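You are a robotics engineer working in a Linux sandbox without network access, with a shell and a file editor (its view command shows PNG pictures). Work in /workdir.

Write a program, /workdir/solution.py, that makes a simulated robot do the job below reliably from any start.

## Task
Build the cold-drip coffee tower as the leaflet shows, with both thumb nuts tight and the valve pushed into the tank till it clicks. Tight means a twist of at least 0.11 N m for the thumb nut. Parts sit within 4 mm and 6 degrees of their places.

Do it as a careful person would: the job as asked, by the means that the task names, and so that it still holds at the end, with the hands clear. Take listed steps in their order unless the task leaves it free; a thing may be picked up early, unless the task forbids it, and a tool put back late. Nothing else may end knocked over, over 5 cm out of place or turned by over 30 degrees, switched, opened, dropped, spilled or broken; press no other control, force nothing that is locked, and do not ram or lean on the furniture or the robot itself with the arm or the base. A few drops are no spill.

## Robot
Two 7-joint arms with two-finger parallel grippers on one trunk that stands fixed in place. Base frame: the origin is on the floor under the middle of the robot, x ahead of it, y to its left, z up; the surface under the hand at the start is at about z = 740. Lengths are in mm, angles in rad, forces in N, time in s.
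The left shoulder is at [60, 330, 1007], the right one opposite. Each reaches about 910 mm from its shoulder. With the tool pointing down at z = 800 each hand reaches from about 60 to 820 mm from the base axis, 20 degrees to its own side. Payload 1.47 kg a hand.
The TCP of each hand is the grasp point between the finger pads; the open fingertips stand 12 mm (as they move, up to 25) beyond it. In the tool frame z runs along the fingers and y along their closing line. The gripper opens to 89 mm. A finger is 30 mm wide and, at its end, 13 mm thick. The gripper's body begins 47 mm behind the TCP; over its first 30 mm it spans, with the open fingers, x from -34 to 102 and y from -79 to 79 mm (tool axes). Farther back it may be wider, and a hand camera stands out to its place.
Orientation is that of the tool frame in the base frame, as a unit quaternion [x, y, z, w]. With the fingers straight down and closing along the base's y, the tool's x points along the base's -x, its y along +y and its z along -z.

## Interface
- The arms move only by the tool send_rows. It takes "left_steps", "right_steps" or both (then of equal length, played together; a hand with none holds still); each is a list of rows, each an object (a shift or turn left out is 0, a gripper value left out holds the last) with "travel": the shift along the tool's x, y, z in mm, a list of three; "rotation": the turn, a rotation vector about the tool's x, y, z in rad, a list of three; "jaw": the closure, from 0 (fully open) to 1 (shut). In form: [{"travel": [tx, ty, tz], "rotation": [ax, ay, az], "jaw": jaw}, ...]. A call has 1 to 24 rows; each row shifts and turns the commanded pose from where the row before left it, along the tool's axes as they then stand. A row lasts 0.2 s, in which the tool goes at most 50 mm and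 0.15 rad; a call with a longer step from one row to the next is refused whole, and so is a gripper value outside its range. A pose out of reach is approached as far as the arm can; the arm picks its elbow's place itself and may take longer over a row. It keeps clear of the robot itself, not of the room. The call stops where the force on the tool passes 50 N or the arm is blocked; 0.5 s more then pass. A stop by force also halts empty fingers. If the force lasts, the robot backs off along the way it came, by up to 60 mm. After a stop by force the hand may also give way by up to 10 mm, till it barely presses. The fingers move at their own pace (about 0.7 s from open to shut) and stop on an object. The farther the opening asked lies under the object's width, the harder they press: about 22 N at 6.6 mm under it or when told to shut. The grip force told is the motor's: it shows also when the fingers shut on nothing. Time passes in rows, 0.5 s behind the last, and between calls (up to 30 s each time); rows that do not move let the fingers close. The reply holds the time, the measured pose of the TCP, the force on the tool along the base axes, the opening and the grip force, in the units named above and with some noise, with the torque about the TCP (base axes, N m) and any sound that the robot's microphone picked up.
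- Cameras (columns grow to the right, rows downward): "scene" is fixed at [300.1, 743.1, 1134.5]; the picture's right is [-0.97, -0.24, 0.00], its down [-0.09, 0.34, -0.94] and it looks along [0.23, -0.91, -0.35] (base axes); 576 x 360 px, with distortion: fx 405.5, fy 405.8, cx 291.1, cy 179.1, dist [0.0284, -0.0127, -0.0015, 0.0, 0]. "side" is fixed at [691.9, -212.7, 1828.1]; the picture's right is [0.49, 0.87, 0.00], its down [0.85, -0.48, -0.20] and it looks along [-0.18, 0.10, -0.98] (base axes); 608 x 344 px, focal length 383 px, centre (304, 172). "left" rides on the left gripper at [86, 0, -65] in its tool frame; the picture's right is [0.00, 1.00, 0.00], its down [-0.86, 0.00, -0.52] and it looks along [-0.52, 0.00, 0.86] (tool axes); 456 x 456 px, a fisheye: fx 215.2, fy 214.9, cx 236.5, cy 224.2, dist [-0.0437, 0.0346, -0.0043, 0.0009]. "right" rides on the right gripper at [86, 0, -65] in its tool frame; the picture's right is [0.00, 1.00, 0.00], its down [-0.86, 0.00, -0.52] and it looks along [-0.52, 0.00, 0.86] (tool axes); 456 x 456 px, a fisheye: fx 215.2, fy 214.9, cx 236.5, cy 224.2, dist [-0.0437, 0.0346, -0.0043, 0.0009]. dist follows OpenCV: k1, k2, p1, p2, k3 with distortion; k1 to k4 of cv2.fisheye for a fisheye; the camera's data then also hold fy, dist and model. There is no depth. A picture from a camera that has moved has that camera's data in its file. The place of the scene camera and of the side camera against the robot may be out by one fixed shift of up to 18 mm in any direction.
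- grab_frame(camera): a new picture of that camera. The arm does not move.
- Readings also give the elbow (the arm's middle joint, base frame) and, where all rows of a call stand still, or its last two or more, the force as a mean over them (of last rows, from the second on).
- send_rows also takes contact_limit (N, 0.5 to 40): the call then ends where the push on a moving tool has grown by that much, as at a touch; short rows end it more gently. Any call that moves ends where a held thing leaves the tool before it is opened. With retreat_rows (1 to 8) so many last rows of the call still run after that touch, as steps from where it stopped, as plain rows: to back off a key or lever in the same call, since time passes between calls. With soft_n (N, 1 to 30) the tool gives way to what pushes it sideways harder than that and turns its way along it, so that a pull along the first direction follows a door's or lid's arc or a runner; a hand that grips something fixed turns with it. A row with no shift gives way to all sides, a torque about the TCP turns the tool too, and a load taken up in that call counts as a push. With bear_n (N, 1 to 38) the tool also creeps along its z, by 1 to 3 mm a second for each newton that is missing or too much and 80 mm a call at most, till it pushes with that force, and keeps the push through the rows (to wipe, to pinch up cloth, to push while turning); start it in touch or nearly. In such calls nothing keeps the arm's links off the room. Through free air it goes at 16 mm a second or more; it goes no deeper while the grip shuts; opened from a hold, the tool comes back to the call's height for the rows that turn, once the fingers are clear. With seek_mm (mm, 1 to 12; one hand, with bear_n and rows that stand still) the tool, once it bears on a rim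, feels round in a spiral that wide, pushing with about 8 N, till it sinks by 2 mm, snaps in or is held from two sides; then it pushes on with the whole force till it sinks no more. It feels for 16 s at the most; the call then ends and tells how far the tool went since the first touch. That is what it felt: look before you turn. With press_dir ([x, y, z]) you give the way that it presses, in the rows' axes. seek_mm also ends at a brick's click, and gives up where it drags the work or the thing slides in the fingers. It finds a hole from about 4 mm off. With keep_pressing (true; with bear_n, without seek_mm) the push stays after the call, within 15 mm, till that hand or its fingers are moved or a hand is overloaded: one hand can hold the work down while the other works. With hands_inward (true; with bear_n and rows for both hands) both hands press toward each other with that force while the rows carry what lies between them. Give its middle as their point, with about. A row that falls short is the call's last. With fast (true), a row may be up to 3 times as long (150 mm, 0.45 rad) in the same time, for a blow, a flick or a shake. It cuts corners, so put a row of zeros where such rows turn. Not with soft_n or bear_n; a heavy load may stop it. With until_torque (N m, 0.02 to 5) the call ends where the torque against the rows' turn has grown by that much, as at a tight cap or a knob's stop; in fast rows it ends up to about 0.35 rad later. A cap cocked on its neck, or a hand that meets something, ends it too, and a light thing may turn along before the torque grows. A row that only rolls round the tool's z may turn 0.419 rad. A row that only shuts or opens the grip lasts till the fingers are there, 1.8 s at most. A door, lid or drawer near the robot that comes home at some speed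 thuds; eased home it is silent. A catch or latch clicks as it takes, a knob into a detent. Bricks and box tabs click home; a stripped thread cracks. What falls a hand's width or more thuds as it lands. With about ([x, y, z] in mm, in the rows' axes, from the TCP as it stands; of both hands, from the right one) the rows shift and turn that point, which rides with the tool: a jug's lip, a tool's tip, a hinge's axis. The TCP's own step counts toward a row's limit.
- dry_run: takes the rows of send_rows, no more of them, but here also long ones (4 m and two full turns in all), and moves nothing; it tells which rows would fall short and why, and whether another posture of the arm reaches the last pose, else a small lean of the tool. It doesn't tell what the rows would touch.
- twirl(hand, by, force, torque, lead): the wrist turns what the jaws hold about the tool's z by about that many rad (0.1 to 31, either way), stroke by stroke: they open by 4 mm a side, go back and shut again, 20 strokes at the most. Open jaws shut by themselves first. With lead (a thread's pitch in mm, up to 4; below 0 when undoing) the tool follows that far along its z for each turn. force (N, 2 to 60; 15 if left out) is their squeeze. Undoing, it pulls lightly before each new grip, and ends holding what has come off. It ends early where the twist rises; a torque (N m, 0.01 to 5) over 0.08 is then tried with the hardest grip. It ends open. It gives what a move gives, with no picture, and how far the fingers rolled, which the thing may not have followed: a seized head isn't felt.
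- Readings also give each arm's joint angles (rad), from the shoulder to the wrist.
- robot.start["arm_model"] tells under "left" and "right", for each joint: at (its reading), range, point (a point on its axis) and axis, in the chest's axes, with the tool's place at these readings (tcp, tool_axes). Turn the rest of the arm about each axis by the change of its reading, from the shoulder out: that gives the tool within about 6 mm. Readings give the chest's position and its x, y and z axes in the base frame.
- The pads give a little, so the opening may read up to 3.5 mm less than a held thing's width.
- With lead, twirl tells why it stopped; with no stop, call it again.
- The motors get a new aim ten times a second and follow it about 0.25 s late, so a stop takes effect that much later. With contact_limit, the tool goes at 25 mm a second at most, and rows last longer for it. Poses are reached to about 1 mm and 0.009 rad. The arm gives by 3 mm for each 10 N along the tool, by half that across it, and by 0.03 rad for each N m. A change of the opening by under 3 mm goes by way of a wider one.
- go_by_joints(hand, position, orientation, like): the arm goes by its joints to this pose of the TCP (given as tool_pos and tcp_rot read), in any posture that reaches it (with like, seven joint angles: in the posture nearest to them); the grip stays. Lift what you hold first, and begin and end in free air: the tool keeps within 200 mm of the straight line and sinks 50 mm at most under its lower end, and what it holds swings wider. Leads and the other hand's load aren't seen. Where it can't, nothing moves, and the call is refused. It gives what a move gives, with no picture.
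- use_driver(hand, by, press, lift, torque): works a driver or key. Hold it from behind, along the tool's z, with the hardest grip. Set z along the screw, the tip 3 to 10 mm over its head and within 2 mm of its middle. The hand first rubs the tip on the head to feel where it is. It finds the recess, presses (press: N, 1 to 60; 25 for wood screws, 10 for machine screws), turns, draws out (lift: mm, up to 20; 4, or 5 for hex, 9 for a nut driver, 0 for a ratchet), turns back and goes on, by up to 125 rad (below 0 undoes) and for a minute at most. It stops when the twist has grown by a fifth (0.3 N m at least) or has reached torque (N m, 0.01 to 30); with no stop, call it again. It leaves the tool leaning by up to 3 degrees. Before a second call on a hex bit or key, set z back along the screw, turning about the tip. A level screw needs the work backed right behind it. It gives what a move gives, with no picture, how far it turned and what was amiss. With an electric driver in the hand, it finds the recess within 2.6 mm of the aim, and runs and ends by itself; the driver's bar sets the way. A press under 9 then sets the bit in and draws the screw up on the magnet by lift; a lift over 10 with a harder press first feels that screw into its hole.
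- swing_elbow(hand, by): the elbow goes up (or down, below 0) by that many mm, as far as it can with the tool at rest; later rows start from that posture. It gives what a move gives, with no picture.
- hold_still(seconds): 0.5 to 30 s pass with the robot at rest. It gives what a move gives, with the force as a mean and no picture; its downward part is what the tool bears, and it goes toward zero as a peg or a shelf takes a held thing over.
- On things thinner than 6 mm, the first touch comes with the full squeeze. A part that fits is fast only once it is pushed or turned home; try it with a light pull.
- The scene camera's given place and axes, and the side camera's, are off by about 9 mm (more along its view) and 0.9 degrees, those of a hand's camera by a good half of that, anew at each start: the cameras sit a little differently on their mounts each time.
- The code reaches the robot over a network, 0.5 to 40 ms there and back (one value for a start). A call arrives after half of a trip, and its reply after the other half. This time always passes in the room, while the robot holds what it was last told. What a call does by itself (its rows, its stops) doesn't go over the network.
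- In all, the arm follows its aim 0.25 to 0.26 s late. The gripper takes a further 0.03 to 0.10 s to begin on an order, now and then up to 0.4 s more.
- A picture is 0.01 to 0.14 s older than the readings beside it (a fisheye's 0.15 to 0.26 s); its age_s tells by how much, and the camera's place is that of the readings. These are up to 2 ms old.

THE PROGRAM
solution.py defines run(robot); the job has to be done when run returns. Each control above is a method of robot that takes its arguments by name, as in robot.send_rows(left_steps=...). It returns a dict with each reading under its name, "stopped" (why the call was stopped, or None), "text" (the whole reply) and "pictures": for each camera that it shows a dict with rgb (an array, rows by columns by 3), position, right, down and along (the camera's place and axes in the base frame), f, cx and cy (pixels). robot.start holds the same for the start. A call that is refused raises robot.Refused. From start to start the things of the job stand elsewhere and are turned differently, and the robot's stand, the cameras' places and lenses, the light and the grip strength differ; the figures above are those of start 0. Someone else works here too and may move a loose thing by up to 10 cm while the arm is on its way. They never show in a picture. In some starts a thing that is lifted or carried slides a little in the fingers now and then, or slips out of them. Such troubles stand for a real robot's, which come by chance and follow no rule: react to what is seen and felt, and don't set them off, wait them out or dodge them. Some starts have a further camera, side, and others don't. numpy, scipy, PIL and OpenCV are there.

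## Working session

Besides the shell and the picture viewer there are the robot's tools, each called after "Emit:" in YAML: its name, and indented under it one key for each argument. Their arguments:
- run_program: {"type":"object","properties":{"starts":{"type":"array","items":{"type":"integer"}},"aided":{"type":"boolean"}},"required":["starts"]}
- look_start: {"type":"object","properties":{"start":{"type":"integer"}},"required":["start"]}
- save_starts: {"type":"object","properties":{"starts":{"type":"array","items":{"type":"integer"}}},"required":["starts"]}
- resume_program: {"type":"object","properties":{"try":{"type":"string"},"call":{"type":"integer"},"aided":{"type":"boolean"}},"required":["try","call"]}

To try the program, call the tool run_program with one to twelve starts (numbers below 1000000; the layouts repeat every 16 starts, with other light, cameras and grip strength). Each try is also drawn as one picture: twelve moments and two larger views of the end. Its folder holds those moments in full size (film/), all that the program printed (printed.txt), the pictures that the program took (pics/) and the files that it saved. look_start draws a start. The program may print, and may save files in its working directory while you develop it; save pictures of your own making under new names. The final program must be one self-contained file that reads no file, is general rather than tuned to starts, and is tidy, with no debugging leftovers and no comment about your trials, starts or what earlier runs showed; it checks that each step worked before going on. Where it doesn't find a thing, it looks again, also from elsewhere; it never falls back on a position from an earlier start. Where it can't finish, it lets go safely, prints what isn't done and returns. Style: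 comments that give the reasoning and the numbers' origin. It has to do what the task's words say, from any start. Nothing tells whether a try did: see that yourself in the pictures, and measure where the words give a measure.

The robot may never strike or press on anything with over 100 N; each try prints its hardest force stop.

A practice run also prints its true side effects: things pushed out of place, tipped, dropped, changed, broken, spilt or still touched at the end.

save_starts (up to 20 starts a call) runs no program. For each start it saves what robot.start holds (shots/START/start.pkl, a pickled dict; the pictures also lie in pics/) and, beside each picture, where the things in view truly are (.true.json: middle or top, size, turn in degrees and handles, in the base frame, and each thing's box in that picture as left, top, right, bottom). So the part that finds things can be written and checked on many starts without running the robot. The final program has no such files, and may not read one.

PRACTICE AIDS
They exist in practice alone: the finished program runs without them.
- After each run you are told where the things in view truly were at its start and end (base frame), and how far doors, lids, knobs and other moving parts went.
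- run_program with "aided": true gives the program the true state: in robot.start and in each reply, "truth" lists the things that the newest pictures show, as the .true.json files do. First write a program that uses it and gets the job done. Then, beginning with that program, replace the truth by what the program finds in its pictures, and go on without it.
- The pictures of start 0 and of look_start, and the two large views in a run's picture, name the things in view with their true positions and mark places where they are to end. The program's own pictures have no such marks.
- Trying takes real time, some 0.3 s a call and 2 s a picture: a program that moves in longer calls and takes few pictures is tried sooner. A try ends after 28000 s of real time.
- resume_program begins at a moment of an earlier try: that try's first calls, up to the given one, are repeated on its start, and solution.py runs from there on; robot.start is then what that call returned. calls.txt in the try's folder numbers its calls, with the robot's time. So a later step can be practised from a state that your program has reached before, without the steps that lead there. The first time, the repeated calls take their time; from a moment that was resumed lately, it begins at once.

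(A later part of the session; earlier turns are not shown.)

```bash
cd /workdir; cat src/40_world.py src/45_plan.py
```

```text
# ------------------------------------------------------------------ the world and ways through it

TRAVEL_ROOM = 16.0      # mm kept free on fast ways: the arm cuts corners, and far things are known to 3 mm
TRUNK = 140.0           # the bench that carries the arms, and their feet on it, end at this x
ABOVE_LOOSE = 155.0     # a TCP that high passes over the tallest loose thing, the valve of 131 mm in its holder


class World:
    """The things that have been seen, as obstacles over the table."""

    def __init__(self, things=()):
        self.things = list(things)
        self.front = 0.0        # x of the boards' near edges; the table ends just before them
        self.dead_ends = []     # tool poses at which a grasp has failed

    def of_kind(self, *kinds):
        return [thing for thing in self.things if thing.kind in kinds]

    def clearance(self, centres, radii, skip=(), most=60.0):
        """The least distance of each set of balls (n x k x 3) from the table and the things."""
        radii = np.broadcast_to(radii, centres.shape[:2])
        lows, highs = (np.moveaxis(centres, 2, 0) + sign * radii for sign in (-1, 1))
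        low, high = lows.min(2), highs.max(2)
        best = np.minimum(low[2] - TABLE, most)
        for thing in self.things:
            # Only such balls count as are nearer to the thing's box than to anything so far.
            corners, margin = carry(thing.pose, thing.kind.skin)[..., None], np.maximum(best, 0)
            least, greatest = corners.min(0) - margin, corners.max(0) + margin
            sets = np.flatnonzero(((low < greatest) & (high > least)).all(0))
            if thing not in skip and len(sets):
                near = (lows[:, sets] < greatest[:, sets, None]) & (highs[:, sets] > least[:, sets, None])
                i, j = np.nonzero(near.all(0))
                local = carry(inverse(thing.pose), centres[sets[i], j])
                np.minimum.at(best, sets[i], thing.kind.distance(local) - radii[sets[i], j])
        return best

    def room_for(self, tools, balls, skip=()):
        """Clearance of balls (x, y, z, radius) that ride on each of some poses; the robot's trunk counts too."""
        flat, rooms = tools.reshape(-1, 4, 4), [[]]
        for i in range(0, len(flat), 600):
            centres = carry(flat[i:i + 600], balls[:, :3])
            trunk = (centres[..., 0] - balls[:, 3]).min(1) - TRUNK
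            rooms.append(np.minimum(self.clearance(centres, balls[:, 3], skip, most=30.0), trunk))
        return np.concatenate(rooms).reshape(tools.shape[:-2])

    def room_for_arm(self, arm, joints):
        """Clearance of the whole arm with its load, in each of some postures."""
        tools, points, axes = arm.forward(joints)
        balls, skip = np.vstack(hand_balls(arm.gap)), ()
        if arm.load:
            balls, skip = np.vstack([balls, arm.load.kind.balls(arm.grip)]), (arm.load,)
        links = self.clearance(*arm.link_balls(points, axes), skip, most=30.0)
        return np.minimum(self.room_for(tools, balls, skip), links)

    def route(self, arm, goal):
        """Postures, joined by straight lines of the joints, that take the arm to a posture unharmed."""
        ends = np.array([arm.joints, goal])
        rooms, tools = self.room_for_arm(arm, ends), arm.forward(ends)[0]

        def free(joints):
            """Which postures have room enough; near a tight end, it need only grow with the way from there."""
            needed = (rooms - 2 + 0.15 * sweep(arm.forward(joints)[0][:, None], tools)).min(1)
            return self.room_for_arm(arm, joints) > np.minimum(needed, TRAVEL_ROOM)

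        plain = apart(*tools) < 120 or not arm.load and tools[:, 2, 3].min() > TABLE + ABOVE_LOOSE
        if plain and self.cheapest_way(arm, ends, np.array([[0, 1]]), free):
            return ends
        for count in (200, 700):
            nodes = self.waypoints(arm, ends, count)
            nodes = np.vstack([ends, nodes[free(nodes)]])
            places = arm.forward(nodes)[0]
            spans = sweep(places[:, None], places[None]) + 40 * np.abs(nodes[:, None] - nodes[None]).max(-1)
            pairs = {(min(i, j), max(i, j)) for i, row in enumerate(spans) for j in np.argsort(row)[1:10]}
            way = self.cheapest_way(arm, nodes, np.array(sorted(pairs | {(0, 1)})), free)
            if way:
                # A second search among the way's own nodes cuts its needless corners.
                nodes = nodes[[0, 1] + way[1:-1]]
                return nodes[self.cheapest_way(arm, nodes, np.transpose(np.triu_indices(len(nodes), 1)), free)]
        raise Setback("there is no free way for the arm")

    @staticmethod
    def waypoints(arm, ends, count):
        """Postures scattered along the line between two end postures, and some straight above these."""
        random = np.random.default_rng(count)
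        places = arm.forward(ends)[0][:, :3, 3]
        along, turned = np.clip(random.uniform(-0.15, 1.15, (2, count, 1)), 0, 1)
        turned = (along + turned * 0.6 - 0.3).clip(0, 1)
        spots = places[0] + along * (places[1] - places[0]) + random.normal(0, 45 + count / 10, (count, 3))
        spots[:, 2] = places[:, 2].min() + random.uniform(0, 1, count) ** 1.7 * (1230 - places[:, 2].min())
        heights = np.multiply.outer(np.arange(25, 330, 25), UP)
        spots = np.vstack([spots, places[0] + heights, places[1] + heights])
        turned = np.vstack([turned, np.repeat([[0.0], [1.0]], len(heights), 0)])
        seeds = ends[0] + turned * (ends[1] - ends[0])
        tools = arm.forward(seeds)[0]
        tools[:, :3, 3] = spots
        joints, sound = arm.solve(tools, seeds)
        return joints[sound]

    def cheapest_way(self, arm, nodes, pairs, free):
        """The best chain of free edges from node 0 to node 1, as node numbers; empty if there is none.

        A load is best carried low and well over the table, where a fall does the least harm.
        An empty hand is best above all loose things, wherever someone may have put them.
        """
        first, last = nodes[pairs[:, 0]], nodes[pairs[:, 1]]
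        ends = [arm.forward(joints)[0] for joints in (first, (first + last) / 2, last)]
        lengths = sweep(ends[0], ends[1]) + sweep(ends[1], ends[2])
        counts = np.ceil(lengths / 18).astype(int) + 1
        edge = np.repeat(np.arange(len(pairs)), counts)
        share = np.concatenate([(np.arange(n) + 0.5) / n for n in counts])[:, None]
        joints = first[edge] + share * (last - first)[edge]
        blocked = np.concatenate([~free(joints[i:i + 1500]) for i in range(0, len(joints), 1500)])
        tools = arm.forward(joints)[0]
        if arm.load:
            load = (tools @ arm.grip)[:, :3, 3]
            risk = 1 + (load[:, 2] - TABLE) / 50 + np.clip(self.front + 70 - load[:, 0], 0, 120) / 10
        else:
            risk = 1 + np.clip(TABLE + ABOVE_LOOSE - tools[:, 2, 3], 0, 50) / 10
        costs = np.bincount(edge, risk) / counts * lengths + 40
        graph = np.zeros((len(nodes), len(nodes)))
        graph[pairs[:, 0], pairs[:, 1]] = costs * (np.bincount(edge, blocked) == 0)
        before = dijkstra(graph, directed=False, indices=1, return_predecessors=True)[1]
        way = [0]
        while way[-1] != 1 and before[0] >= 0:
            way.append(int(before[way[-1]]))
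        return way if before[0] >= 0 else []


# ------------------------------------------------------------------ holds, and the ways to and from them

GATE_ROOM = TRAVEL_ROOM + 2
TAKING, LEAVING = 13.0, 7.0     # by how many mm the fingers stand wider than a thing that they come to, or leave
GIVE = 2.5                      # by how many mm the fingertips come closer than the width of what they squeeze
SLANTS = ((0,), (15, -15, 30, -30), (45, -45, 60, -60), (75, -75, 90, -90, 105, -105, 120, -120, 135, -135),
          (150, -150, 165, -165, 180))


def hand(gap):
    """The whole hand as balls; its body is made 2 mm fatter, as it is known less well than the fingers."""
    fingers, body = hand_balls(min(gap, JAW_OPEN))
    return np.vstack([fingers, body + [0, 0, 0, 2]])


def room_from(kind, holds, balls):
    """Clearance between a thing and balls that ride on some poses in its frame."""
    return (kind.distance(carry(holds, balls[:, :3])) - balls[:, 3]).min(-1)


@functools.cache
def holds_of(kind, slant):
    """Tool poses in a kind's frame that grip its waist, pitched by slant degrees; the best come first.

    Returns them with their merits, and with the number of the upright line that each has its fingertips on.
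    """
    waist, tip = kind.waist, finger_tip(kind.width)
    half = waist.half[2]
    # Rolled by 11 degrees, the pads meet a shelf's diagonal squarely; that adds 40 mm of reach, but it may tip.
    lines = np.array(list(itertools.product((0, 5, -5, 9, -9, 15, -15), (0,)) if kind.round
                          else itertools.product((0, 8, -8, 16, -16, 26, -26, 44, -44, 64, -64), (0, 0.19, -0.19))))
    heights = np.arange(max(-half - 5.5, half - 38), half + 10, 1.0 if half < 10 else 2.0)
    line = np.repeat(np.arange(len(lines)), len(heights))
    (x, roll), z = lines[line].T, np.tile(heights, len(lines))
    holds = (pose(waist.centre, np.outer(roll, [1, 0, 0])) @ pose(np.c_[x, 0 * x, z])
             @ pitch(math.radians(slant)) @ TOOL_DOWN @ pose([0, 0, -tip]))
    # The pads, 30 by 38 mm, touch the waist along a line on either side; cover is the length of it in mm.
    touch = np.array([(0, side * waist.half[1], up) for side in (-1, 1) for up in np.arange(0.25 - half, half, 0.5)])
    touch = waist.centre + touch + np.outer(x * (not kind.round), [1, 0, 0])[:, None]
    across, _, along = np.moveaxis(carry(inverse(holds), touch), -1, 0)
    on_pad = (np.abs(across) < 14) & (along < tip) & (along > tip - 36)
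    cover = on_pad.reshape(len(holds), 2, -1).sum(2).min(1) / 2
    aside, depth = ((part * on_pad).sum(1) / (on_pad.sum(1) + 1e-9) for part in (across, tip - along))
    # A hold should outlast a small slide, so the first 16 mm of cover count most, and 9 mm of pad beyond it.
    merits = (np.minimum(cover, 16) + 0.2 * cover + 0.6 * np.minimum(depth, 9) - 0.25 * np.abs(aside)
              - 0.12 * np.abs(x) - 0.08 * abs(slant) - 50 * np.abs(roll))
    good = np.flatnonzero((cover >= 6) & (room_from(kind, holds, hand(kind.width + 5)) > 1.5))
    good = good[np.argsort(-merits[good])]
    return holds[good], merits[good], line[good]


def turns_of(kind, frame):
    """The poses in which a thing looks the same as in one; one of them has its y level."""
    if not kind.round:
        return frame @ spin(np.array([0, math.pi]))
    axis = frame[:3, 2]
    first = math.atan2(axis[1], axis[0]) if lean_of(frame) > 3 else 0.0
    return along_axis(frame[:3, 3], axis) @ spin(first + np.arange(24) * math.pi / 12)


class Visit:
    """How an arm takes or leaves a thing: the tool's pose there, and the two gates at which free travel ends.

    The empty gate lies back along the fingers, the loaded one straight above. Each has its posture.
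    """

    def __init__(self, arm, hold, tools, postures, cost):
        self.arm, self.hold, self.cost, self.merit = arm, hold, cost, 0.0
        self.empty, self.tool, self.loaded = tools
        self.empty_posture, _, self.loaded_posture = postures


def best_visit(world, arm, thing, frames, hold, spare, slack=0.0):
    """The best visit to a thing that is, or is to be, in one of some poses; None if none is free and in reach.

    slack lessens the room asked for: a hold that has been measured must not fail by a hair.
    """
    kind, skip = thing.kind, (thing,)
    opened, shut = hand(kind.width + spare), hand(kind.width - GIVE)
    frames = frames[arm.stretch(frames @ hold) < REACH]
    frames = frames[world.room_for(frames @ hold, np.vstack([opened, shut]), skip) > 1 - 2 * slack]
    if not len(frames):
        return None
    steps = np.outer(np.arange(0, 280, 10), UP)
    backed, lifted = frames[:, None] @ hold @ pose(-steps), pose(steps) @ frames[:, None]
    # Empty hands travel wide open, so a gate has room for that too.
    both = np.vstack([opened, hand(JAW_OPEN)])
    out, up = world.room_for(backed, opened, skip), world.room_for(lifted @ hold, shut, skip)
    gates = [np.minimum(world.room_for(backed, both, skip), room_from(kind, hold @ pose(-steps), both)),
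             np.minimum(up, world.room_for(lifted, kind.balls(np.eye(4)), skip))]
    back, rise = ((room >= GATE_ROOM).argmax(1) for room in gates)
    # At the first step the fingertips may be just above what the thing stands on; from then on it's sideways room.
    room = np.array([min(out[i, 1:back[i] + 2].min(), up[i, 1:rise[i] + 2].min()) for i in range(len(frames))])
    each = np.arange(len(frames))
    tools = np.stack([backed[each, back], frames @ hold, lifted[each, rise] @ hold], 1)
    stretch = arm.stretch(tools).max(1)
    good = np.flatnonzero((back > 0) & (rise > 0) & (room > 2.5 - slack) & (stretch < REACH - 3 + 3 * slack))
    if not len(good):
        return None
    tools, postures, sound, seeds, elbow_room = tools[good], [], True, None, np.inf
    for stage in range(3):
        seeds, reached = arm.solve(tools[:, stage], seeds)
        elbow_room = np.minimum(elbow_room, world.clearance(*arm.link_balls(*arm.forward(seeds)[1:]), skip))
        sound = sound & reached & (elbow_room > GATE_ROOM - 2 * slack)
        postures.append(seeds)
    postures = np.stack(postures, 1)
    # A board's edge is known to 2 or 3 mm only, so the fingertips should have room even if they were 4 mm fatter.
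    fatter = opened + np.sign(opened) * [4, 4, 0, 0]
    foot_room = world.room_for(shifted(tools[:, 1], 3 * UP), fatter, skip)
    # Room counts most; then come a wrist far from its stop, a bent arm, an upright tool and a short way.
    costs = (-np.minimum(room[good], 8) + 1.5 * np.maximum(3 - foot_room, 0) + 0.15 * np.maximum(45 - elbow_room, 0)
             + 8 * np.maximum(np.abs(postures[..., 6]).max(1) - 2.2, 0)
             + 0.1 * np.maximum(stretch[good] - 605, 0) + 3 * tools[:, 1, 2, 2]
             + np.abs(postures[:, 1] - arm.joints)[:, 3:].max(1) + np.where(sound, 0, np.inf))
    for dead_end, turn in itertools.product(world.dead_ends, (0, math.pi)):
        costs += 12 * np.exp(-sweep(tools[:, 1], dead_end @ spin(turn)) / 20)
    best = costs.argmin()
    return Visit(arm, hold, tools[best], postures[best], costs[best]) if sound[best] else None


def plan_carry(world, arms, thing, place, slants=SLANTS[:4]):
    """The visit that takes a thing up in such a way that the same arm can put it in a place; None if there is none."""
    kind = thing.kind
    ends = (turns_of(kind, thing.pose), TAKING), (turns_of(kind, place), LEAVING)
    for tier in slants:
        options = []
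        for slant, arm in itertools.product(tier, arms):
            holds, merits, lines = holds_of(kind, slant)
            # A quick look at the two ends alone sorts out most holds.
            left = np.arange(len(holds))
            for frames, spare in ends:
                tools = frames @ holds[left, None]
                free = arm.stretch(shifted(tools, 20 * UP)) < REACH - 3
                balls = np.vstack([hand(kind.width + spare), hand(kind.width - GIVE)])
                free[free] = world.room_for(tools[free], balls, (thing,)) > 1
                left = left[free.any(1)]
            for i in left[np.sort(np.unique(lines[left], return_index=True)[1])][:3 if kind.round else 8]:
                leave = best_visit(world, arm, thing, ends[1][0], holds[i], LEAVING)
                take = leave and best_visit(world, arm, thing, ends[0][0], holds[i], TAKING)
                if take:
                    # A visit with room and reach to spare costs about -10.
                    take.merit = merits[i] - max(0.0, take.cost + 4)
                    options.append((take.cost + leave.cost - merits[i], take))
        if options:
            return min(options, key=lambda option: option[0])[1]
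    return None


def resting_places(world, arms, thing):
    """Free and level places for a thing to stand upright in; those that both arms reach best come first."""
    kind = thing.kind
    headings = [0.0] if kind.round else np.arange(6) * math.pi / 6
    x, y, z, heading = np.array(list(itertools.product(
        world.front + np.arange(75, 300, 15), np.arange(-360, 361, 15), TABLE + np.array([0, 8]), headings))).T
    places = pose(np.c_[x, y, z], np.outer(heading, UP))
    # Probes 14 mm over its footprint, and a little beyond, must all be just that far from anything.
    footprint = np.unique(np.vstack([kind.skin[:, :2] + 5 * unit(kind.skin[:, :2]), [0, 0]]).round(), axis=0)
    probes = carry(places, np.c_[footprint, np.full(len(footprint), 14)])
    room = world.clearance(probes.reshape(-1, 1, 3), 0.0, (thing,), most=20.0).reshape(len(places), -1)
    places = places[np.abs(room - 14).max(1) < 0.6]
    if kind in SHELVES:
        risers = world.of_kind(SHELF_BOARD)[0].pose @ pose([[x, 0, 20] for x in RISERS], UP * math.pi / 2)
        vacant = world.room_for(shifted(risers, 5 * UP), kind.balls(np.eye(4)), (thing,)) > 4
        places = np.vstack([places, risers[vacant]])
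    tools = shifted(places @ TOOL_DOWN, 40 * UP)
    stretch = np.max([arm.stretch(tools) for arm in arms], 0)
    # With 100 mm of reach to spare an arm can take any hold; from there on room for the hand and a short way count.
    costs = (np.maximum(stretch, REACH - 100) - 2 * world.room_for(tools, hand(JAW_OPEN), (thing,))
             + 0.15 * np.linalg.norm(places[:, :3, 3] - thing.middle, axis=1))
    chosen = []
    for place in places[np.argsort(costs)]:
        if len(chosen) < 8 and all(sweep(place, other) > 50 for other in chosen + [thing.pose]):
            chosen.append(place)
    return chosen


def plan_way(world, arms, thing, seat):
    """How a thing gets to its seat: the visit that takes it up, and the place of a stop on the way; None for none.

    A stop, with a new grip and perhaps the other arm, is worth it where that gives a much better hold.
    """
    kind, origin, lean = thing.kind, thing.pose, lean_of(thing.pose)
    direct = plan_carry(world, arms, thing, seat)
    if direct and (kind not in STEADY or direct.merit > holds_of(kind, 0)[1][0] - 5):
        return direct, None
    stops, least = resting_places(world, arms, thing), direct.merit + 4 if direct else -math.inf
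    for stop in stops[:5 if direct else 8] * (kind in STEADY):
        thing.pose = stop
        onward = plan_carry(world, arms, thing, seat, SLANTS[:2])
        thing.pose = origin
        take = onward and onward.merit > least and plan_carry(world, arms, thing, stop)
        if take and take.merit > least - 4:
            return take, stop
    if direct or not kind.round or lean < 40:
        return direct, None
    # A thing that lies awkwardly is laid down anew, best with its top toward the robot. Close to the table the hand
    # can turn by 105 degrees at most; so one that stands on its head is let go a little past lying, from where it
    # settles on its side or on its foot. Failing that, it is only moved into the open.
    ways = [(heading, lean if lean < 120 else 80) for heading in (-90, 90, 0, 180)] + [(0, lean)] * (lean >= 120)
    for (heading, lean), stop in itertools.product(ways, stops[:3]):
        laid = at_rest(kind, np.array([[*stop[:2, 3], math.radians(heading), 2, math.radians(lean), 0]]), world.things)
        take = (world.room_for(laid, kind.balls(np.eye(4)), (thing,))[0] > 1.5
                and plan_carry(world, arms, thing, laid[0], SLANTS[2:]))
        if take:
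            return take, laid[0]
    return None, None
```

```bash
cd /workdir; cat src/50_scout.py; cat dev/debug.py; cat dev/mk.sh dev/lg.sh dev/grips.py dev/ed.py
```

```text
# ------------------------------------------------------------------ looking around

def zone(name, *solids):
    """An obstacle that stands for what has not been seen yet."""
    return Thing(Kind(name, solids), pose(TABLE * UP))


# Before the first look: anything up to the height of the stand, and of the leaflet farther back.
UNSEEN = zone("unseen", Slab(900, 1800, 0, 255, GLASS, "top", x=750), Slab(600, 1800, 0, 275, GLASS, x=1050))
UNSEEN_LOOSE = zone("unseen loose things", Slab(900, 1800, 0, 132, GLASS, "top", x=700))
WHOLE_TABLE = 240, -720, 1000, 720
CAMERA = np.array([86.0, 0.0, -65.0])       # a hand camera's place in the tool frame
LOOSE = VALVE, NUT, NUT, CHAMBER, CARAFE, TANK, LID, SPREADER, FILTER      # the most striking come first


def over(spot, heading, back, height, tilt=0.0):
    """The tool pose that has its camera at a height, back from a spot against a heading, and looking that way."""
    tool = spin(heading) @ pitch(-math.radians(tilt)) @ TOOL_DOWN
    place = np.array([spot[0] - back * math.cos(heading), spot[1] - back * math.sin(heading), height])
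    return shifted(tool, place - tool[:3, :3] @ CAMERA)


def around(spot, reach):
    return spot[0] - reach, spot[1] - reach, spot[0] + reach, spot[1] + reach


class Scout:
    """Moves the arms through free air, and keeps the world's things up to date with their cameras.

    The fixed cameras are too far off and too coarse for parts of a few millimetres' play.
    """

    def __init__(self, robot):
        self.robot, self.readings = robot, dict(robot.start)
        self.arms = [Arm(robot, side, self.readings) for side in ("left", "right")]
        self.cameras = {arm: Camera(robot.start["pictures"][arm.side]) for arm in self.arms}
        self.world = World()
        self.parked = set()
        self.tower = []         # the stand, and the parts that are in place on it
        self.mirages = []       # things that seemed to be somewhere, and at a close look were not

    def go(self, arm, target, posture):
        """Takes an arm to a pose on a free way; the other arm makes room first."""
        for other in self.arms:
            if other is not arm and other not in self.parked:
                self.park(other)
        self.parked.discard(arm)
        self.travel(arm, target, posture)

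    def travel(self, arm, target, posture):
        for _ in range(2):
            # A load goes at 125 mm/s, an empty hand at 225 mm/s.
            stopped = arm.follow(self.world.route(arm, posture), target, 25 if arm.load else 45)["stopped"]
            if stopped:
                raise Setback(f"the {arm.side} arm was stopped on its way: {stopped}")
            # The robot picks the elbow's place itself, and may so wind the wrist up or let the elbow sink.
            arm.raise_elbow(posture)
            astray = np.abs(arm.joints - posture)[3:].max() > 0.6
            if astray and not arm.load and self.room_aloft(arm, np.linspace(arm.joints, posture)).min() > 29:
                arm.adopt(posture)
            if sweep(arm.tool, target) < FALLEN_SHORT:
                return
        raise Setback(f"the {arm.side} arm fell short of its goal")

    def room_aloft(self, arm, postures):
        """An arm's clearance in some postures, from the known things and from loose ones anywhere on the table."""
        return np.minimum(self.world.room_for_arm(arm, postures), World([UNSEEN_LOOSE]).room_for_arm(arm, postures))

    def park(self, arm):
        """Takes an arm to its own side and near its shoulder, out of the other's way and higher than the tower."""
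        side = np.sign(arm.shoulder[1])
        target = pose([270, side * 470, 1130]) @ spin(side * math.radians(120)) @ TOOL_DOWN
        self.travel(arm, target, arm.solve(target[None])[0][0])
        self.parked.add(arm)

    def view(self, arm):
        # A fisheye's picture is up to 0.26 s old, and the arm takes as long to come to rest.
        arm.call("hold_still", seconds=0.5)
        picture = self.robot.grab_frame(camera=arm.side)["pictures"][arm.side]
        view = View(self.cameras[arm], picture, arm.tool, arm.gap)
        if view.camera.white is not None:
            view.develop(arm.load and Thing(arm.load.kind, arm.grip))
        return view

    def view_from(self, arm, choices):
        """A view from the first of some poses that is in reach and high over all things, in a list; or none."""
        choices = np.array(choices)
        postures, sound = arm.solve(choices)
        for i in np.flatnonzero(sound & (self.room_aloft(arm, postures) > GATE_ROOM) & (np.abs(postures[:, 6]) < 2.8)):
            self.go(arm, choices[i], postures[i])
            return [self.view(arm)]
        return []

    def bearing(self, spot, arm=None):
        """An arm, if none is given the one nearer to a spot, and the heading from its shoulder there."""
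        arm = arm or min(self.arms, key=lambda arm: np.linalg.norm(arm.shoulder[:2] - spot[:2]))
        return arm, math.atan2(spot[1] - arm.shoulder[1], spot[0] - arm.shoulder[0])

    def high_ring(self, spot, arm=None):
        """Six views all round a spot from above everything. Their tilts differ, which the calibration needs."""
        (arm, bearing), views = self.bearing(spot, arm), []
        for heading, tilt, back in zip(range(30, 360, 60), (15, -15, 0, -15, 15, 0), (200, 110, 140, 100, 190, 170)):
            tool = over(spot, bearing + math.radians(heading), back, 0.0, tilt)
            views += self.view_from(arm, [shifted(tool, (height - tool[2, 3]) * UP) for height in (1060, 1085, 1120)])
        return views

    def low_ring(self, spot, headings=(325, 255, 180, 105, 35)):
        """Views all round a spot from as low as the loose things allow."""
        (arm, bearing), views = self.bearing(spot), []
        changes = sorted(itertools.product((0, -15, 15, -30, 30), (0, -50, 40, -100), (0, 40, 80, 130)),
                         key=lambda change: np.abs(change) @ [1.5, 1, 1])
        for heading in headings:
            views += self.view_from(arm, [over(spot, bearing + math.radians(heading + turn), 130 + back, 975 + up)
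                                          for turn, back, up in changes])
        return views

    def boards(self):
        """The middles of the two boards and the spot between them, and the area in which parts may lie."""
        boards = self.world.of_kind(GLASS_BOARD, SHELF_BOARD)
        corners = np.vstack([carry(board.pose, board.kind.skin) for board in boards])
        (near, right, _), (far, left, _) = corners.min(0), corners.max(0)
        return np.linspace(boards[0].middle, boards[1].middle, 3), (near - 50, right - 130, far + 130, left + 130)

    def survey(self):
        """Calibrates the cameras, and finds first the large things from high up and then the small ones."""
        world = self.world
        for arm in self.arms:
            arm.line(shifted(arm.aim, max(0.0, 1075 - arm.aim[2, 3]) * UP))
        world.things, views = [UNSEEN], []
        # Each arm looks at its half of the table, in the middle of its reach.
        for arm, spot in zip(self.arms, ((530, 150), (530, -300))):
            ring = self.high_ring(np.array(spot))
            self.cameras[arm].calibrate(ring)
            for view in ring:
                view.develop()
            views += ring
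        large = []
        for kind in GLASS_BOARD, SHELF_BOARD, STAND, OAK_SHELF, BLACK_SHELF, LEAFLET, TRAY:
            thing = find(kind, views, large, WHOLE_TABLE)
            for spot in (580, -100), (480, 330), (480, -450):
                if not thing and kind is not TRAY:      # the tray stands aside, and only matters where it shows
                    views += self.high_ring(np.array(spot))
                    thing = find(kind, views, large, WHOLE_TABLE)
            if not thing and kind is not TRAY:
                raise Missing(kind)
            large += [thing] if thing else []
        world.things, self.tower = large, large[2:3]
        # The shelf board looks the same either way round, but for the risers that the shelves hide.
        if carry(inverse(large[1].pose), large[3].middle[None] / 2 + large[4].middle / 2)[0, 0] < 0:
            large[1].pose = large[1].pose @ spin(math.pi)
        for camera in self.cameras.values():
            refine_mount(camera, views, large[:5], large)
        spots, area = self.boards()
        world.front = area[0] + 50
        views += self.low_ring(spots[0]) + self.low_ring(spots[1], (40, 140, 220, 320)) + self.low_ring(spots[2])
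        found = [self.take_in(find(kind, views, world.things, area)) for kind in LOOSE]
        for kind, thing in zip(LOOSE, found):
            if not thing:
                self.search(kind)

    def take_in(self, thing):
        self.world.things += [thing] if thing else []
        return thing

    def search(self, kind, near=None):
        """Looks for a thing whose place is unknown: first near a spot, then all over the table and on the shelves."""
        (spots, area), views = self.boards(), []
        rounds = [([near], around(near, 190), CLEAR)] if near is not None else []
        rounds += [(spots + [-50, 0, 0], area, CLEAR), (spots + [110, 0, 0], area, SURE),
                   (spots * [1, 1.6, 1], WHOLE_TABLE, SURE)]
        for spots, area, least in rounds:
            for spot in spots:
                views += self.low_ring(spot, (340, 290, 215, 145, 70, 20)) if kind.round else self.high_ring(spot)
            thing = find(kind, views, self.world.things, area, least, self.mirages)
            if not thing and kind.round:
                if area is rounds[0][1] and any(part.kind in SHELVES for part in self.tower):
                    views += self.high_ring(self.tower[0].middle)
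                finds = (find_on(shelf, kind, views, self.world.things) for shelf in self.world.of_kind(*SHELVES))
                thing = next(filter(None, finds), None)
            if self.take_in(thing):
                return thing
        self.mirages.clear()
        raise Missing(kind)

    def glance(self, arm, thing):
        """Three close views of a thing: from where the hand stands, and from two free places beside that."""
        home, views = arm.aim, [self.view(arm)]
        aside = 100 if arm.load and arm.load.kind in SHELVES else 50        # a shelf has to be looked past
        moves = np.array(list(itertools.product((0, -45), (-aside, 0, aside), (0, -40), (-0.8, 0, 0.8))))
        choices = home @ pose(moves[:, :3], np.outer(moves[:, 3], UP))
        postures, sound = arm.solve(choices, arm.joints)
        sound &= self.world.room_for_arm(arm, postures) > TRAVEL_ROOM
        # The hand and its load fill the same part of every picture, so the first one tells what they would hide.
        points = carry(thing.pose, thing.kind.edges[:, :3])
        shown = views[0].cells(carry(home @ inverse(choices), points))[2].mean(1)
        eyes, taken = carry(choices, CAMERA[None])[:, 0], [views[0].pose[:3, 3]]
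        for _ in range(2):
            novelty = np.linalg.norm(eyes[:, None] - taken, axis=2).min(1)
            worth = sound * (shown + 0.2) * np.minimum(novelty, 75) / np.linalg.norm(eyes - thing.middle, axis=1)
            best = worth.argmax()
            if worth[best] > 0:
                self.go(arm, choices[best], postures[best])
                views.append(self.view(arm))
                taken.append(eyes[best])
        return views

    def confirm(self, thing, views):
        """Whether close views show a loose thing about where it was; if so, its pose is measured anew."""
        mark, seen = find_close(thing, views, [other for other in self.world.things if other is not thing])
        if mark > SURE:
            thing.pose = seen.pose
        else:
            self.mirages.append(Thing(thing.kind, thing.pose))
        return mark > SURE

    def find_again(self, thing, views=()):
        """Brings up to date the place of a thing that has been moved or has fallen."""
        print(f"Looking for the {thing.kind.name} again.")
        self.world.things.remove(thing)
        area = around(thing.middle, 130)        # it may have been moved by 10 cm, and have toppled
        seen = len(views) > 2 and find(thing.kind, views, self.world.things, area, CLEAR, self.mirages)
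        seen = self.take_in(seen) or self.search(thing.kind, thing.middle)
        self.world.things[self.world.things.index(seen)], thing.pose = thing, seen.pose

    def strays(self, views):
        """The loose things of which some views should give a good sight, and show nothing."""
        strays = []
        for thing in self.world.of_kind(*LOOSE, *SHELVES):
            # Good views show seven tenths of it from 330 mm, or all of it from twice as far.
            good = best_views(thing, views, self.world.things, least=0.7 ** 2 / 330)
            if len(good) > 1 and thing not in self.tower:
                trial = Thing(thing.kind, thing.pose)
                others = [other for other in self.world.things if other is not thing]
                fit([trial], good, others, FLAT)
                # A holder may hide a thing's colour, so its edges alone must fail to match as well.
                if (certainty(trial, good, others, thing.kind.key.colour != PALE) < 0.4 * SURE
                        and certainty(trial, good, others, by_colour=False) < SURE):
                    strays.append(thing)
        return strays

    def check_tower(self, arm, views, host, tower=None):
        """Measures the tower's place anew, and that of one part within its play. Tells if it is about where it was."""
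        tower = tower or self.tower
        stand, loose = tower[0], [thing for thing in self.world.things if thing not in tower]
        mark, seen = find_tower(tower, views, loose)
        # Close views show little of it, too little to be believed alone when they say that it has been moved.
        if mark < SURE or sweep(stand.pose, seen.pose) > 7 and len(views) < 4:
            views = self.high_ring(seen.middle if mark > SURE else stand.middle, arm)
            mark, seen = find_tower(tower, views, loose)
        if mark < SURE:
            raise Setback("the tower isn't to be seen about where it stood")
        stayed, move = sweep(stand.pose, seen.pose) < 12, seen.pose @ inverse(stand.pose)
        for thing in tower:
            thing.pose = move @ thing.pose
        if host is not stand:
            fit([host], views, self.world.things, (1, 1, 0.3, 0.01, 0.01, 0.01), reaches=(1.5, 1.2, 1))
        return stayed

    def check_stand(self):
        stand = self.tower[0]
        self.check_tower(None, self.high_ring(stand.middle), stand)

# ======================= development only
import pickle,time,os,sys,traceback
np.set_printoptions(precision=1,suppress=True,linewidth=200)
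cv2.setNumThreads(1); FORCE=RESUME[3] if RESUME and len(RESUME)>3 else None
NAMES={'drip stand':STAND,'small carafe':CARAFE,'oak shelf':OAK_SHELF,'grounds chamber':CHAMBER,'filter disc':FILTER,'drip spreader':SPREADER,'black shelf':BLACK_SHELF,'thumb nut':NUT,'water tank':TANK,'drip valve':VALVE,'tank lid':LID,'glassware board':GLASS_BOARD,'shelf board':SHELF_BOARD,'tower leaflet':LEAFLET,'scrap tray':TRAY}
KN={k:n for n,k in NAMES.items()}
class Spy:
    def __init__(s,r,n0=0): s.r=r; s.start=r.start; s.Refused=r.Refused; s.n=n0; s.truth=[]; s.t=0; s.bad=0; s.views=[]; s.out=open('log.txt','w')
    def __getattr__(s,name):
        def f(**k):
            rep=getattr(s.r,name)(**k); s.n+=1; s.t=rep.get('time_s',s.t)
            if rep.get('truth'): s.truth=rep['truth']
            if name=='grab_frame': s.pic=rep['pictures'][k['camera']]
            for l in rep['text'].split('\n'):
                if l.startswith(('heard','fingers rolled')) or l.startswith('stopped') and 'contact_limit' not in k: s.say('   ',name,l[:150])
            if name=='go_by_joints': s.say('    adopt')
            return rep
        return f
    def say(s,*a): print('%d %.0f'%(s.n,s.t),*a,file=s.out,flush=True)
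def terr(spy,kind,frame):
    c=[t for t in spy.truth if NAMES.get(t['name']) is kind]
    if not c: return '?'
    m=frame[:3,:3]@kind.middle+frame[:3,3]; t=min(c,key=lambda t:np.linalg.norm(m-t['centre']))
    s='err %s tilt %.0f/%d'%(m-t['centre'],lean_of(frame),t['tilt'])
    if not kind.round: s+=' yaw %.1f'%((math.degrees(heading_of(frame))-t['yaw']+45)%90-45)
    return s
def things_of(b): return [(KN.get(t.kind),t.pose) for t in b.world.things]
log=[]; _appraise=appraise
def appraise(*a,**k):
    r=_appraise(*a,**k); log.append(r); return r
class Dev(Builder):
    def dump(s,tag,views,**k):
        s.nd=getattr(s,'nd',0)+1
        pickle.dump(dict(tag=tag,views=[v.raw for v in views],things=things_of(s),tower=[s.world.things.index(t) for t in s.tower if t in s.world.things],**k),open('d%03d_%s.pkl'%(s.nd,tag),'wb'))
    def view(s,arm):
        v=super().view(arm); p=dict(s.robot.pic); p['rgb']=cv2.imencode('.png',p['rgb'])[1]
        v.raw=dict(pic=p,tool=v.tool,gap=v.gap,side=arm.side,mount=v.camera.mount,white=v.camera.white,truth=s.robot.truth,load=arm.load and (KN[arm.load.kind],arm.grip))
        s.robot.views.append(v); return v
    def travel(s,arm,target,posture):
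        try: super().travel(arm,target,posture)
        finally:
            if np.abs(arm.joints-posture)[3:].max()>.5 or sweep(arm.tool,target)>7: s.robot.say('    astray',arm.side,np.array2string(arm.joints,precision=2),np.array2string(posture,precision=2),'%.1f'%sweep(arm.tool,target))
    def survey(s):
        if RESUME: return
        super().survey(); s.dump('survey',s.robot.views); T={}
        for v in s.robot.views:
            for t in v.raw['truth']: T[t['name'],round(t['centre'][0]/8),round(t['centre'][1]/8)]=t
        s.robot.truth=list(T.values()); s.robot.views.clear()
        for t in s.world.things: s.robot.say('survey',t.kind.name,t.middle.round(),terr(s.robot,t.kind,t.pose))
    def confirm(s,thing,views):
        s.dump('confirm',views,i=s.world.things.index(thing)); log.clear(); r=super().confirm(thing,views)
        s.robot.say('  confirm',r,len(views),[(round(float(m),2),round(lean_of(x.pose))) for m,x in log[:8] if m],terr(s.robot,thing.kind,thing.pose)); return r
    def strays(s,views):
        r=super().strays(views)
        for t in r: s.robot.say('  stray',t.kind.name,terr(s.robot,t.kind,t.pose))
        return r
    def find_again(s,thing,views=()):
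        s.robot.views.clear(); old=things_of(s); i=s.world.things.index(thing)
        try: super().find_again(thing,views)
        finally: s.dump('again',list(views)+s.robot.views,old=old,i=i)
        s.robot.say('  found again',thing.kind.name,thing.middle.round(),terr(s.robot,thing.kind,thing.pose))
    def check_grip(s,arm,views):
        s.dump('grip',views); g=arm.grip; super().check_grip(arm,views); k=arm.load.kind
        m=lambda G:G[:3,:3]@k.middle+G[:3,3]
        s.robot.say('  grip change',m(arm.grip)-m(g),np.degrees(turn_between(g,arm.grip)),'c %.2f'%certainty(Thing(k,arm.grip),[v.from_hand() for v in views],[]),terr(s.robot,k,arm.tool@arm.grip),'| prior',terr(s.robot,k,arm.tool@g))
    def check_tower(s,arm,views,host,tower=None):
        s.dump('tower',views,i=s.world.things.index(host)); n=s.robot.n; r=super().check_tower(arm,views,host,tower)
        s.robot.say('  tower',r,len(views),'RING' if s.robot.n>n else '','c %.2f'%max(certainty(t,views,s.world.things,False) for t in s.tower),terr(s.robot,STAND,s.tower[0].pose),'| host',terr(s.robot,host.kind,host.pose)); return r
    def grasp(s,v,part):
        h=v.hold; s.robot.say('  grasp',v.arm.side,'slant %.0f'%math.degrees(math.atan2(-h[0,2],-h[2,2])),'roll %.0f'%math.degrees(math.asin(h[1,2])),'hold',h[:3,3],'cost %.1f'%v.cost,v.arm.joints)
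        super().grasp(v,part); s.robot.say('  held gap',v.arm.gap)
    def set_down(s,arm,places):
        s.robot.say('  set down',places[0][:3,3]); super().set_down(arm,places)
    def let_go(s,v):
        s.robot.say('  let go: off plan',(v.arm.tool-v.tool)[:3,3],'pokes',getattr(v.arm,'pokes',[])); v.arm.pokes=[]; super().let_go(v)
    def feel_grip(s,v,step):
        g=v.arm.grip; super().feel_grip(v,step); s.robot.say('  felt grip',(v.arm.grip-g)[:3,3],v.arm.pokes); v.arm.pokes=[]
    def check_seat(s,arm,step,part,height):
        s.marks=[]; s.robot.views.clear()
        try: super().check_seat(arm,step,part,height)
        finally: s.robot.say('  seat','c %.2f'%certainty(part,s.robot.views[:3],s.world.things,False),terr(s.robot,part.kind,part.pose),'z %.1f'%(part.pose[2,3]-TABLE),'cpu %.0f'%time.process_time())
    def tighten(s,step,nut):
        s.checkpoint('tighten')
        try: super().tighten(step,nut)
        finally: s.robot.say('  nut',terr(s.robot,NUT,nut.pose),'z %.1f'%(nut.pose[2,3]-TABLE))
    def checkpoint(s,name):
        s.robot.say('==',name); s.robot.views.clear()
        pickle.dump(dict(things=things_of(s),tower=[s.world.things.index(t) for t in s.tower],done=len(s.done),front=s.world.front,parked=[a.side for a in s.parked],
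            cams=[(s.cameras[a].mount,s.cameras[a].white) for a in s.arms]),open('state%d.pkl'%s.robot.n,'wb'))
    def bring_in_reach(s):
        s.checkpoint('reach'); super().bring_in_reach()
    def mount(s,step):
        s.checkpoint(step.kind.name)
        if FORCE and step.kind.name in FORCE and not getattr(s,'forced',None)==step:
            s.forced=step; p=[t for t in s.world.of_kind(step.kind) if t not in s.tower][0]; a=p.middle; s.drag(p); s.robot.say('dragged',a,p.middle)
        return super().mount(step)
_play=Arm.play
def play(s,poses,**o):
    r=_play(s,poses,**o)
    if not s.load and 'contact_limit' in o and r['stopped']: s.robot.say('  met',r['stopped'][:90],(s.tool-poses[-1])[:3,3],np.degrees(turn_between(poses[-1],s.tool)),'F',s.read('force'),s.read('torque'),'gap',s.gap,'way',len(poses))
    if s.load and 'contact_limit' in o: s.pokes=getattr(s,'pokes',[])+[round(float((s.tool@s.grip)[2,3]-TABLE),1)]
    return r
Arm.play=play
_adopt=Arm.adopt
def adopt(s,joints):
    q=s.joints; T=s.forward(np.linspace(q,joints,21))[0]; d=(T-T[0])[:,:3,3]; _adopt(s,joints)
    s.robot.say('    swing',np.array2string(q,precision=2),np.array2string(joints,precision=2),'mid',d[10],'sweep %.0f'%sweep(T,T[0]).max(),'end',(s.tool-T[0])[:3,3],np.array2string(s.joints,precision=2))
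Arm.adopt=adopt
_raise=Arm.raise_elbow
def raise_elbow(s,joints):
    q=s.joints; T=s.tool; e=s.read('elbow'); t=s.robot.t; _raise(s,joints)
    if s.robot.t>t: s.robot.say('    elbow',s.side,np.array2string(q,precision=2),np.array2string(joints,precision=2),'->',np.array2string(s.joints,precision=2),e[2],s.read('elbow')[2],'plan %.0f'%s.forward(joints[None])[1][0,3,2],'tool',(s.tool-T)[:3,3],'%.1f s'%(s.robot.t-t),'LOAD' if s.load else '')
Arm.raise_elbow=raise_elbow
_print=print
def run(robot):
    global print
    spy=Spy(robot,RESUME[1] if RESUME else 0); t0=time.time()
    def print(*a,**k):
        if 'file' in k: return _print(*a,**k)
        spy.say('##',*a)
        if 'in place' not in a[0]: _print(*a,**k); spy.bad+=1
        else: spy.bad=0
        if spy.bad>12: raise KeyError('dev guard')
    if RESUME:
        st0=pickle.load(open('/workdir/shots/0/start.pkl','rb')); rep=robot.hold_still(seconds=0.5); spy.start={'arm_model':st0['arm_model'],**robot.start,**rep}
        spy.start['pictures']={c:robot.grab_frame(camera=c)['pictures'][c] for c in ('left','right')}; spy.n+=3
    b=Dev(spy)
    try:
        if RESUME:
            st=pickle.load(open('/workdir/runs/%s/state%d.pkl'%RESUME[:2],'rb'))
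            b.world.things=[Thing(NAMES[n],p) for n,p in st['things']]; b.tower=[b.world.things[i] for i in st['tower']]; b.done=list(STEPS[:st['done']]); b.world.front=st['front']
            b.parked={a for a in b.arms if a.side in st['parked']}
            for a,(m,w) in zip(b.arms,st['cams']): b.cameras[a].mount,b.cameras[a].white=m,w
            for step in STEPS[st['done']:RESUME[2]]:
                if step in STEPS[:2]: b.persist(b.bring_in_reach)
                b.persist(b.carry_out,step)
                b.done.append(step)
        else: b.build()
    except (Setback,robot.Refused) as e: print('Giving up: %s'%e); spy.say(traceback.format_exc())
    except Exception: _print(traceback.format_exc()[-700:]); spy.say(traceback.format_exc()); return
    b.finish(); _print('sim %.0f real %.0f cpu %.0f'%(spy.t,time.time()-t0,time.process_time()))
# usage: mk.sh [final | "('run',call,laststep)"]
cd /workdir
if [ "$1" = final ]; then cat src/*.py > solution.py; else (cat src/*.py; echo "RESUME=${1:-None}"; cat dev/debug.py) > solution.py; fi
python -c "import ast;ast.parse(open('solution.py').read())" && wc -l solution.py
for s in "$@"; do echo "=== $s"; grep -v -e '^  File' -e '^    ' -e ' survey ' -e 'is in place' -e '^Trace' -e '^$' -e '^Setback' /workdir/runs/$s/log.txt | uniq | cut -c1-190; done
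import glob,re,sys,numpy as np
np.set_printoptions(precision=1,suppress=True)
R={}
for f in sorted(glob.glob('/workdir/runs/0[23]*/log.txt')):
    run=f.split('/')[3]
    if run<'026': continue
    kind=None; L=open(f).read().split('\n')
    for i,l in enumerate(L):
        m=re.search(r'== (.*)',l)
        if m and m[1] not in('reach','tighten'): kind=m[1]
        m=re.search(r'grip change \[(.*?)\] \[(.*?)\] c (\S+) err \[(.*?)\].*prior err \[(.*?)\]',l)
        if m:
            v=lambda s:np.array(s.split(),float)
            nxt=next((x for x in L[i:] if 'pokes' in x),''); 
            R.setdefault(kind,[]).append((run,v(m[1]),float(m[3]),v(m[4]),v(m[5]),nxt.split('pokes')[-1].count(',')+1))
for k,r in R.items():
    bad=[x for x in r if np.linalg.norm(x[3])>3 or np.linalg.norm(x[4])>3]
    print(k,len(r),len(bad))
    if k in sys.argv[1:]:
        for x in bad: print('  ',x[0],'change',x[1],'c',x[2],'post',x[3],'prior',x[4],'pokes',x[5])
import re
def sub(f,a,b,n=1):
    p='/workdir/'+(f if '/' in f else 'src/'+f); s=open(p).read()
    assert s.count(a)>=1,(f,a[:60])
    assert n!=1 or s.count(a)==1,('many',f,a[:60])
    open(p,'w').write(s.replace(a,b))
def cut(f,a,b,new):
    "replaces from the start of a up to the start of b"
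    p='/workdir/'+(f if '/' in f else 'src/'+f); s=open(p).read()
    i=s.index(a); j=s.index(b,i) if b else len(s)
    open(p,'w').write(s[:i]+new+s[j:])
```

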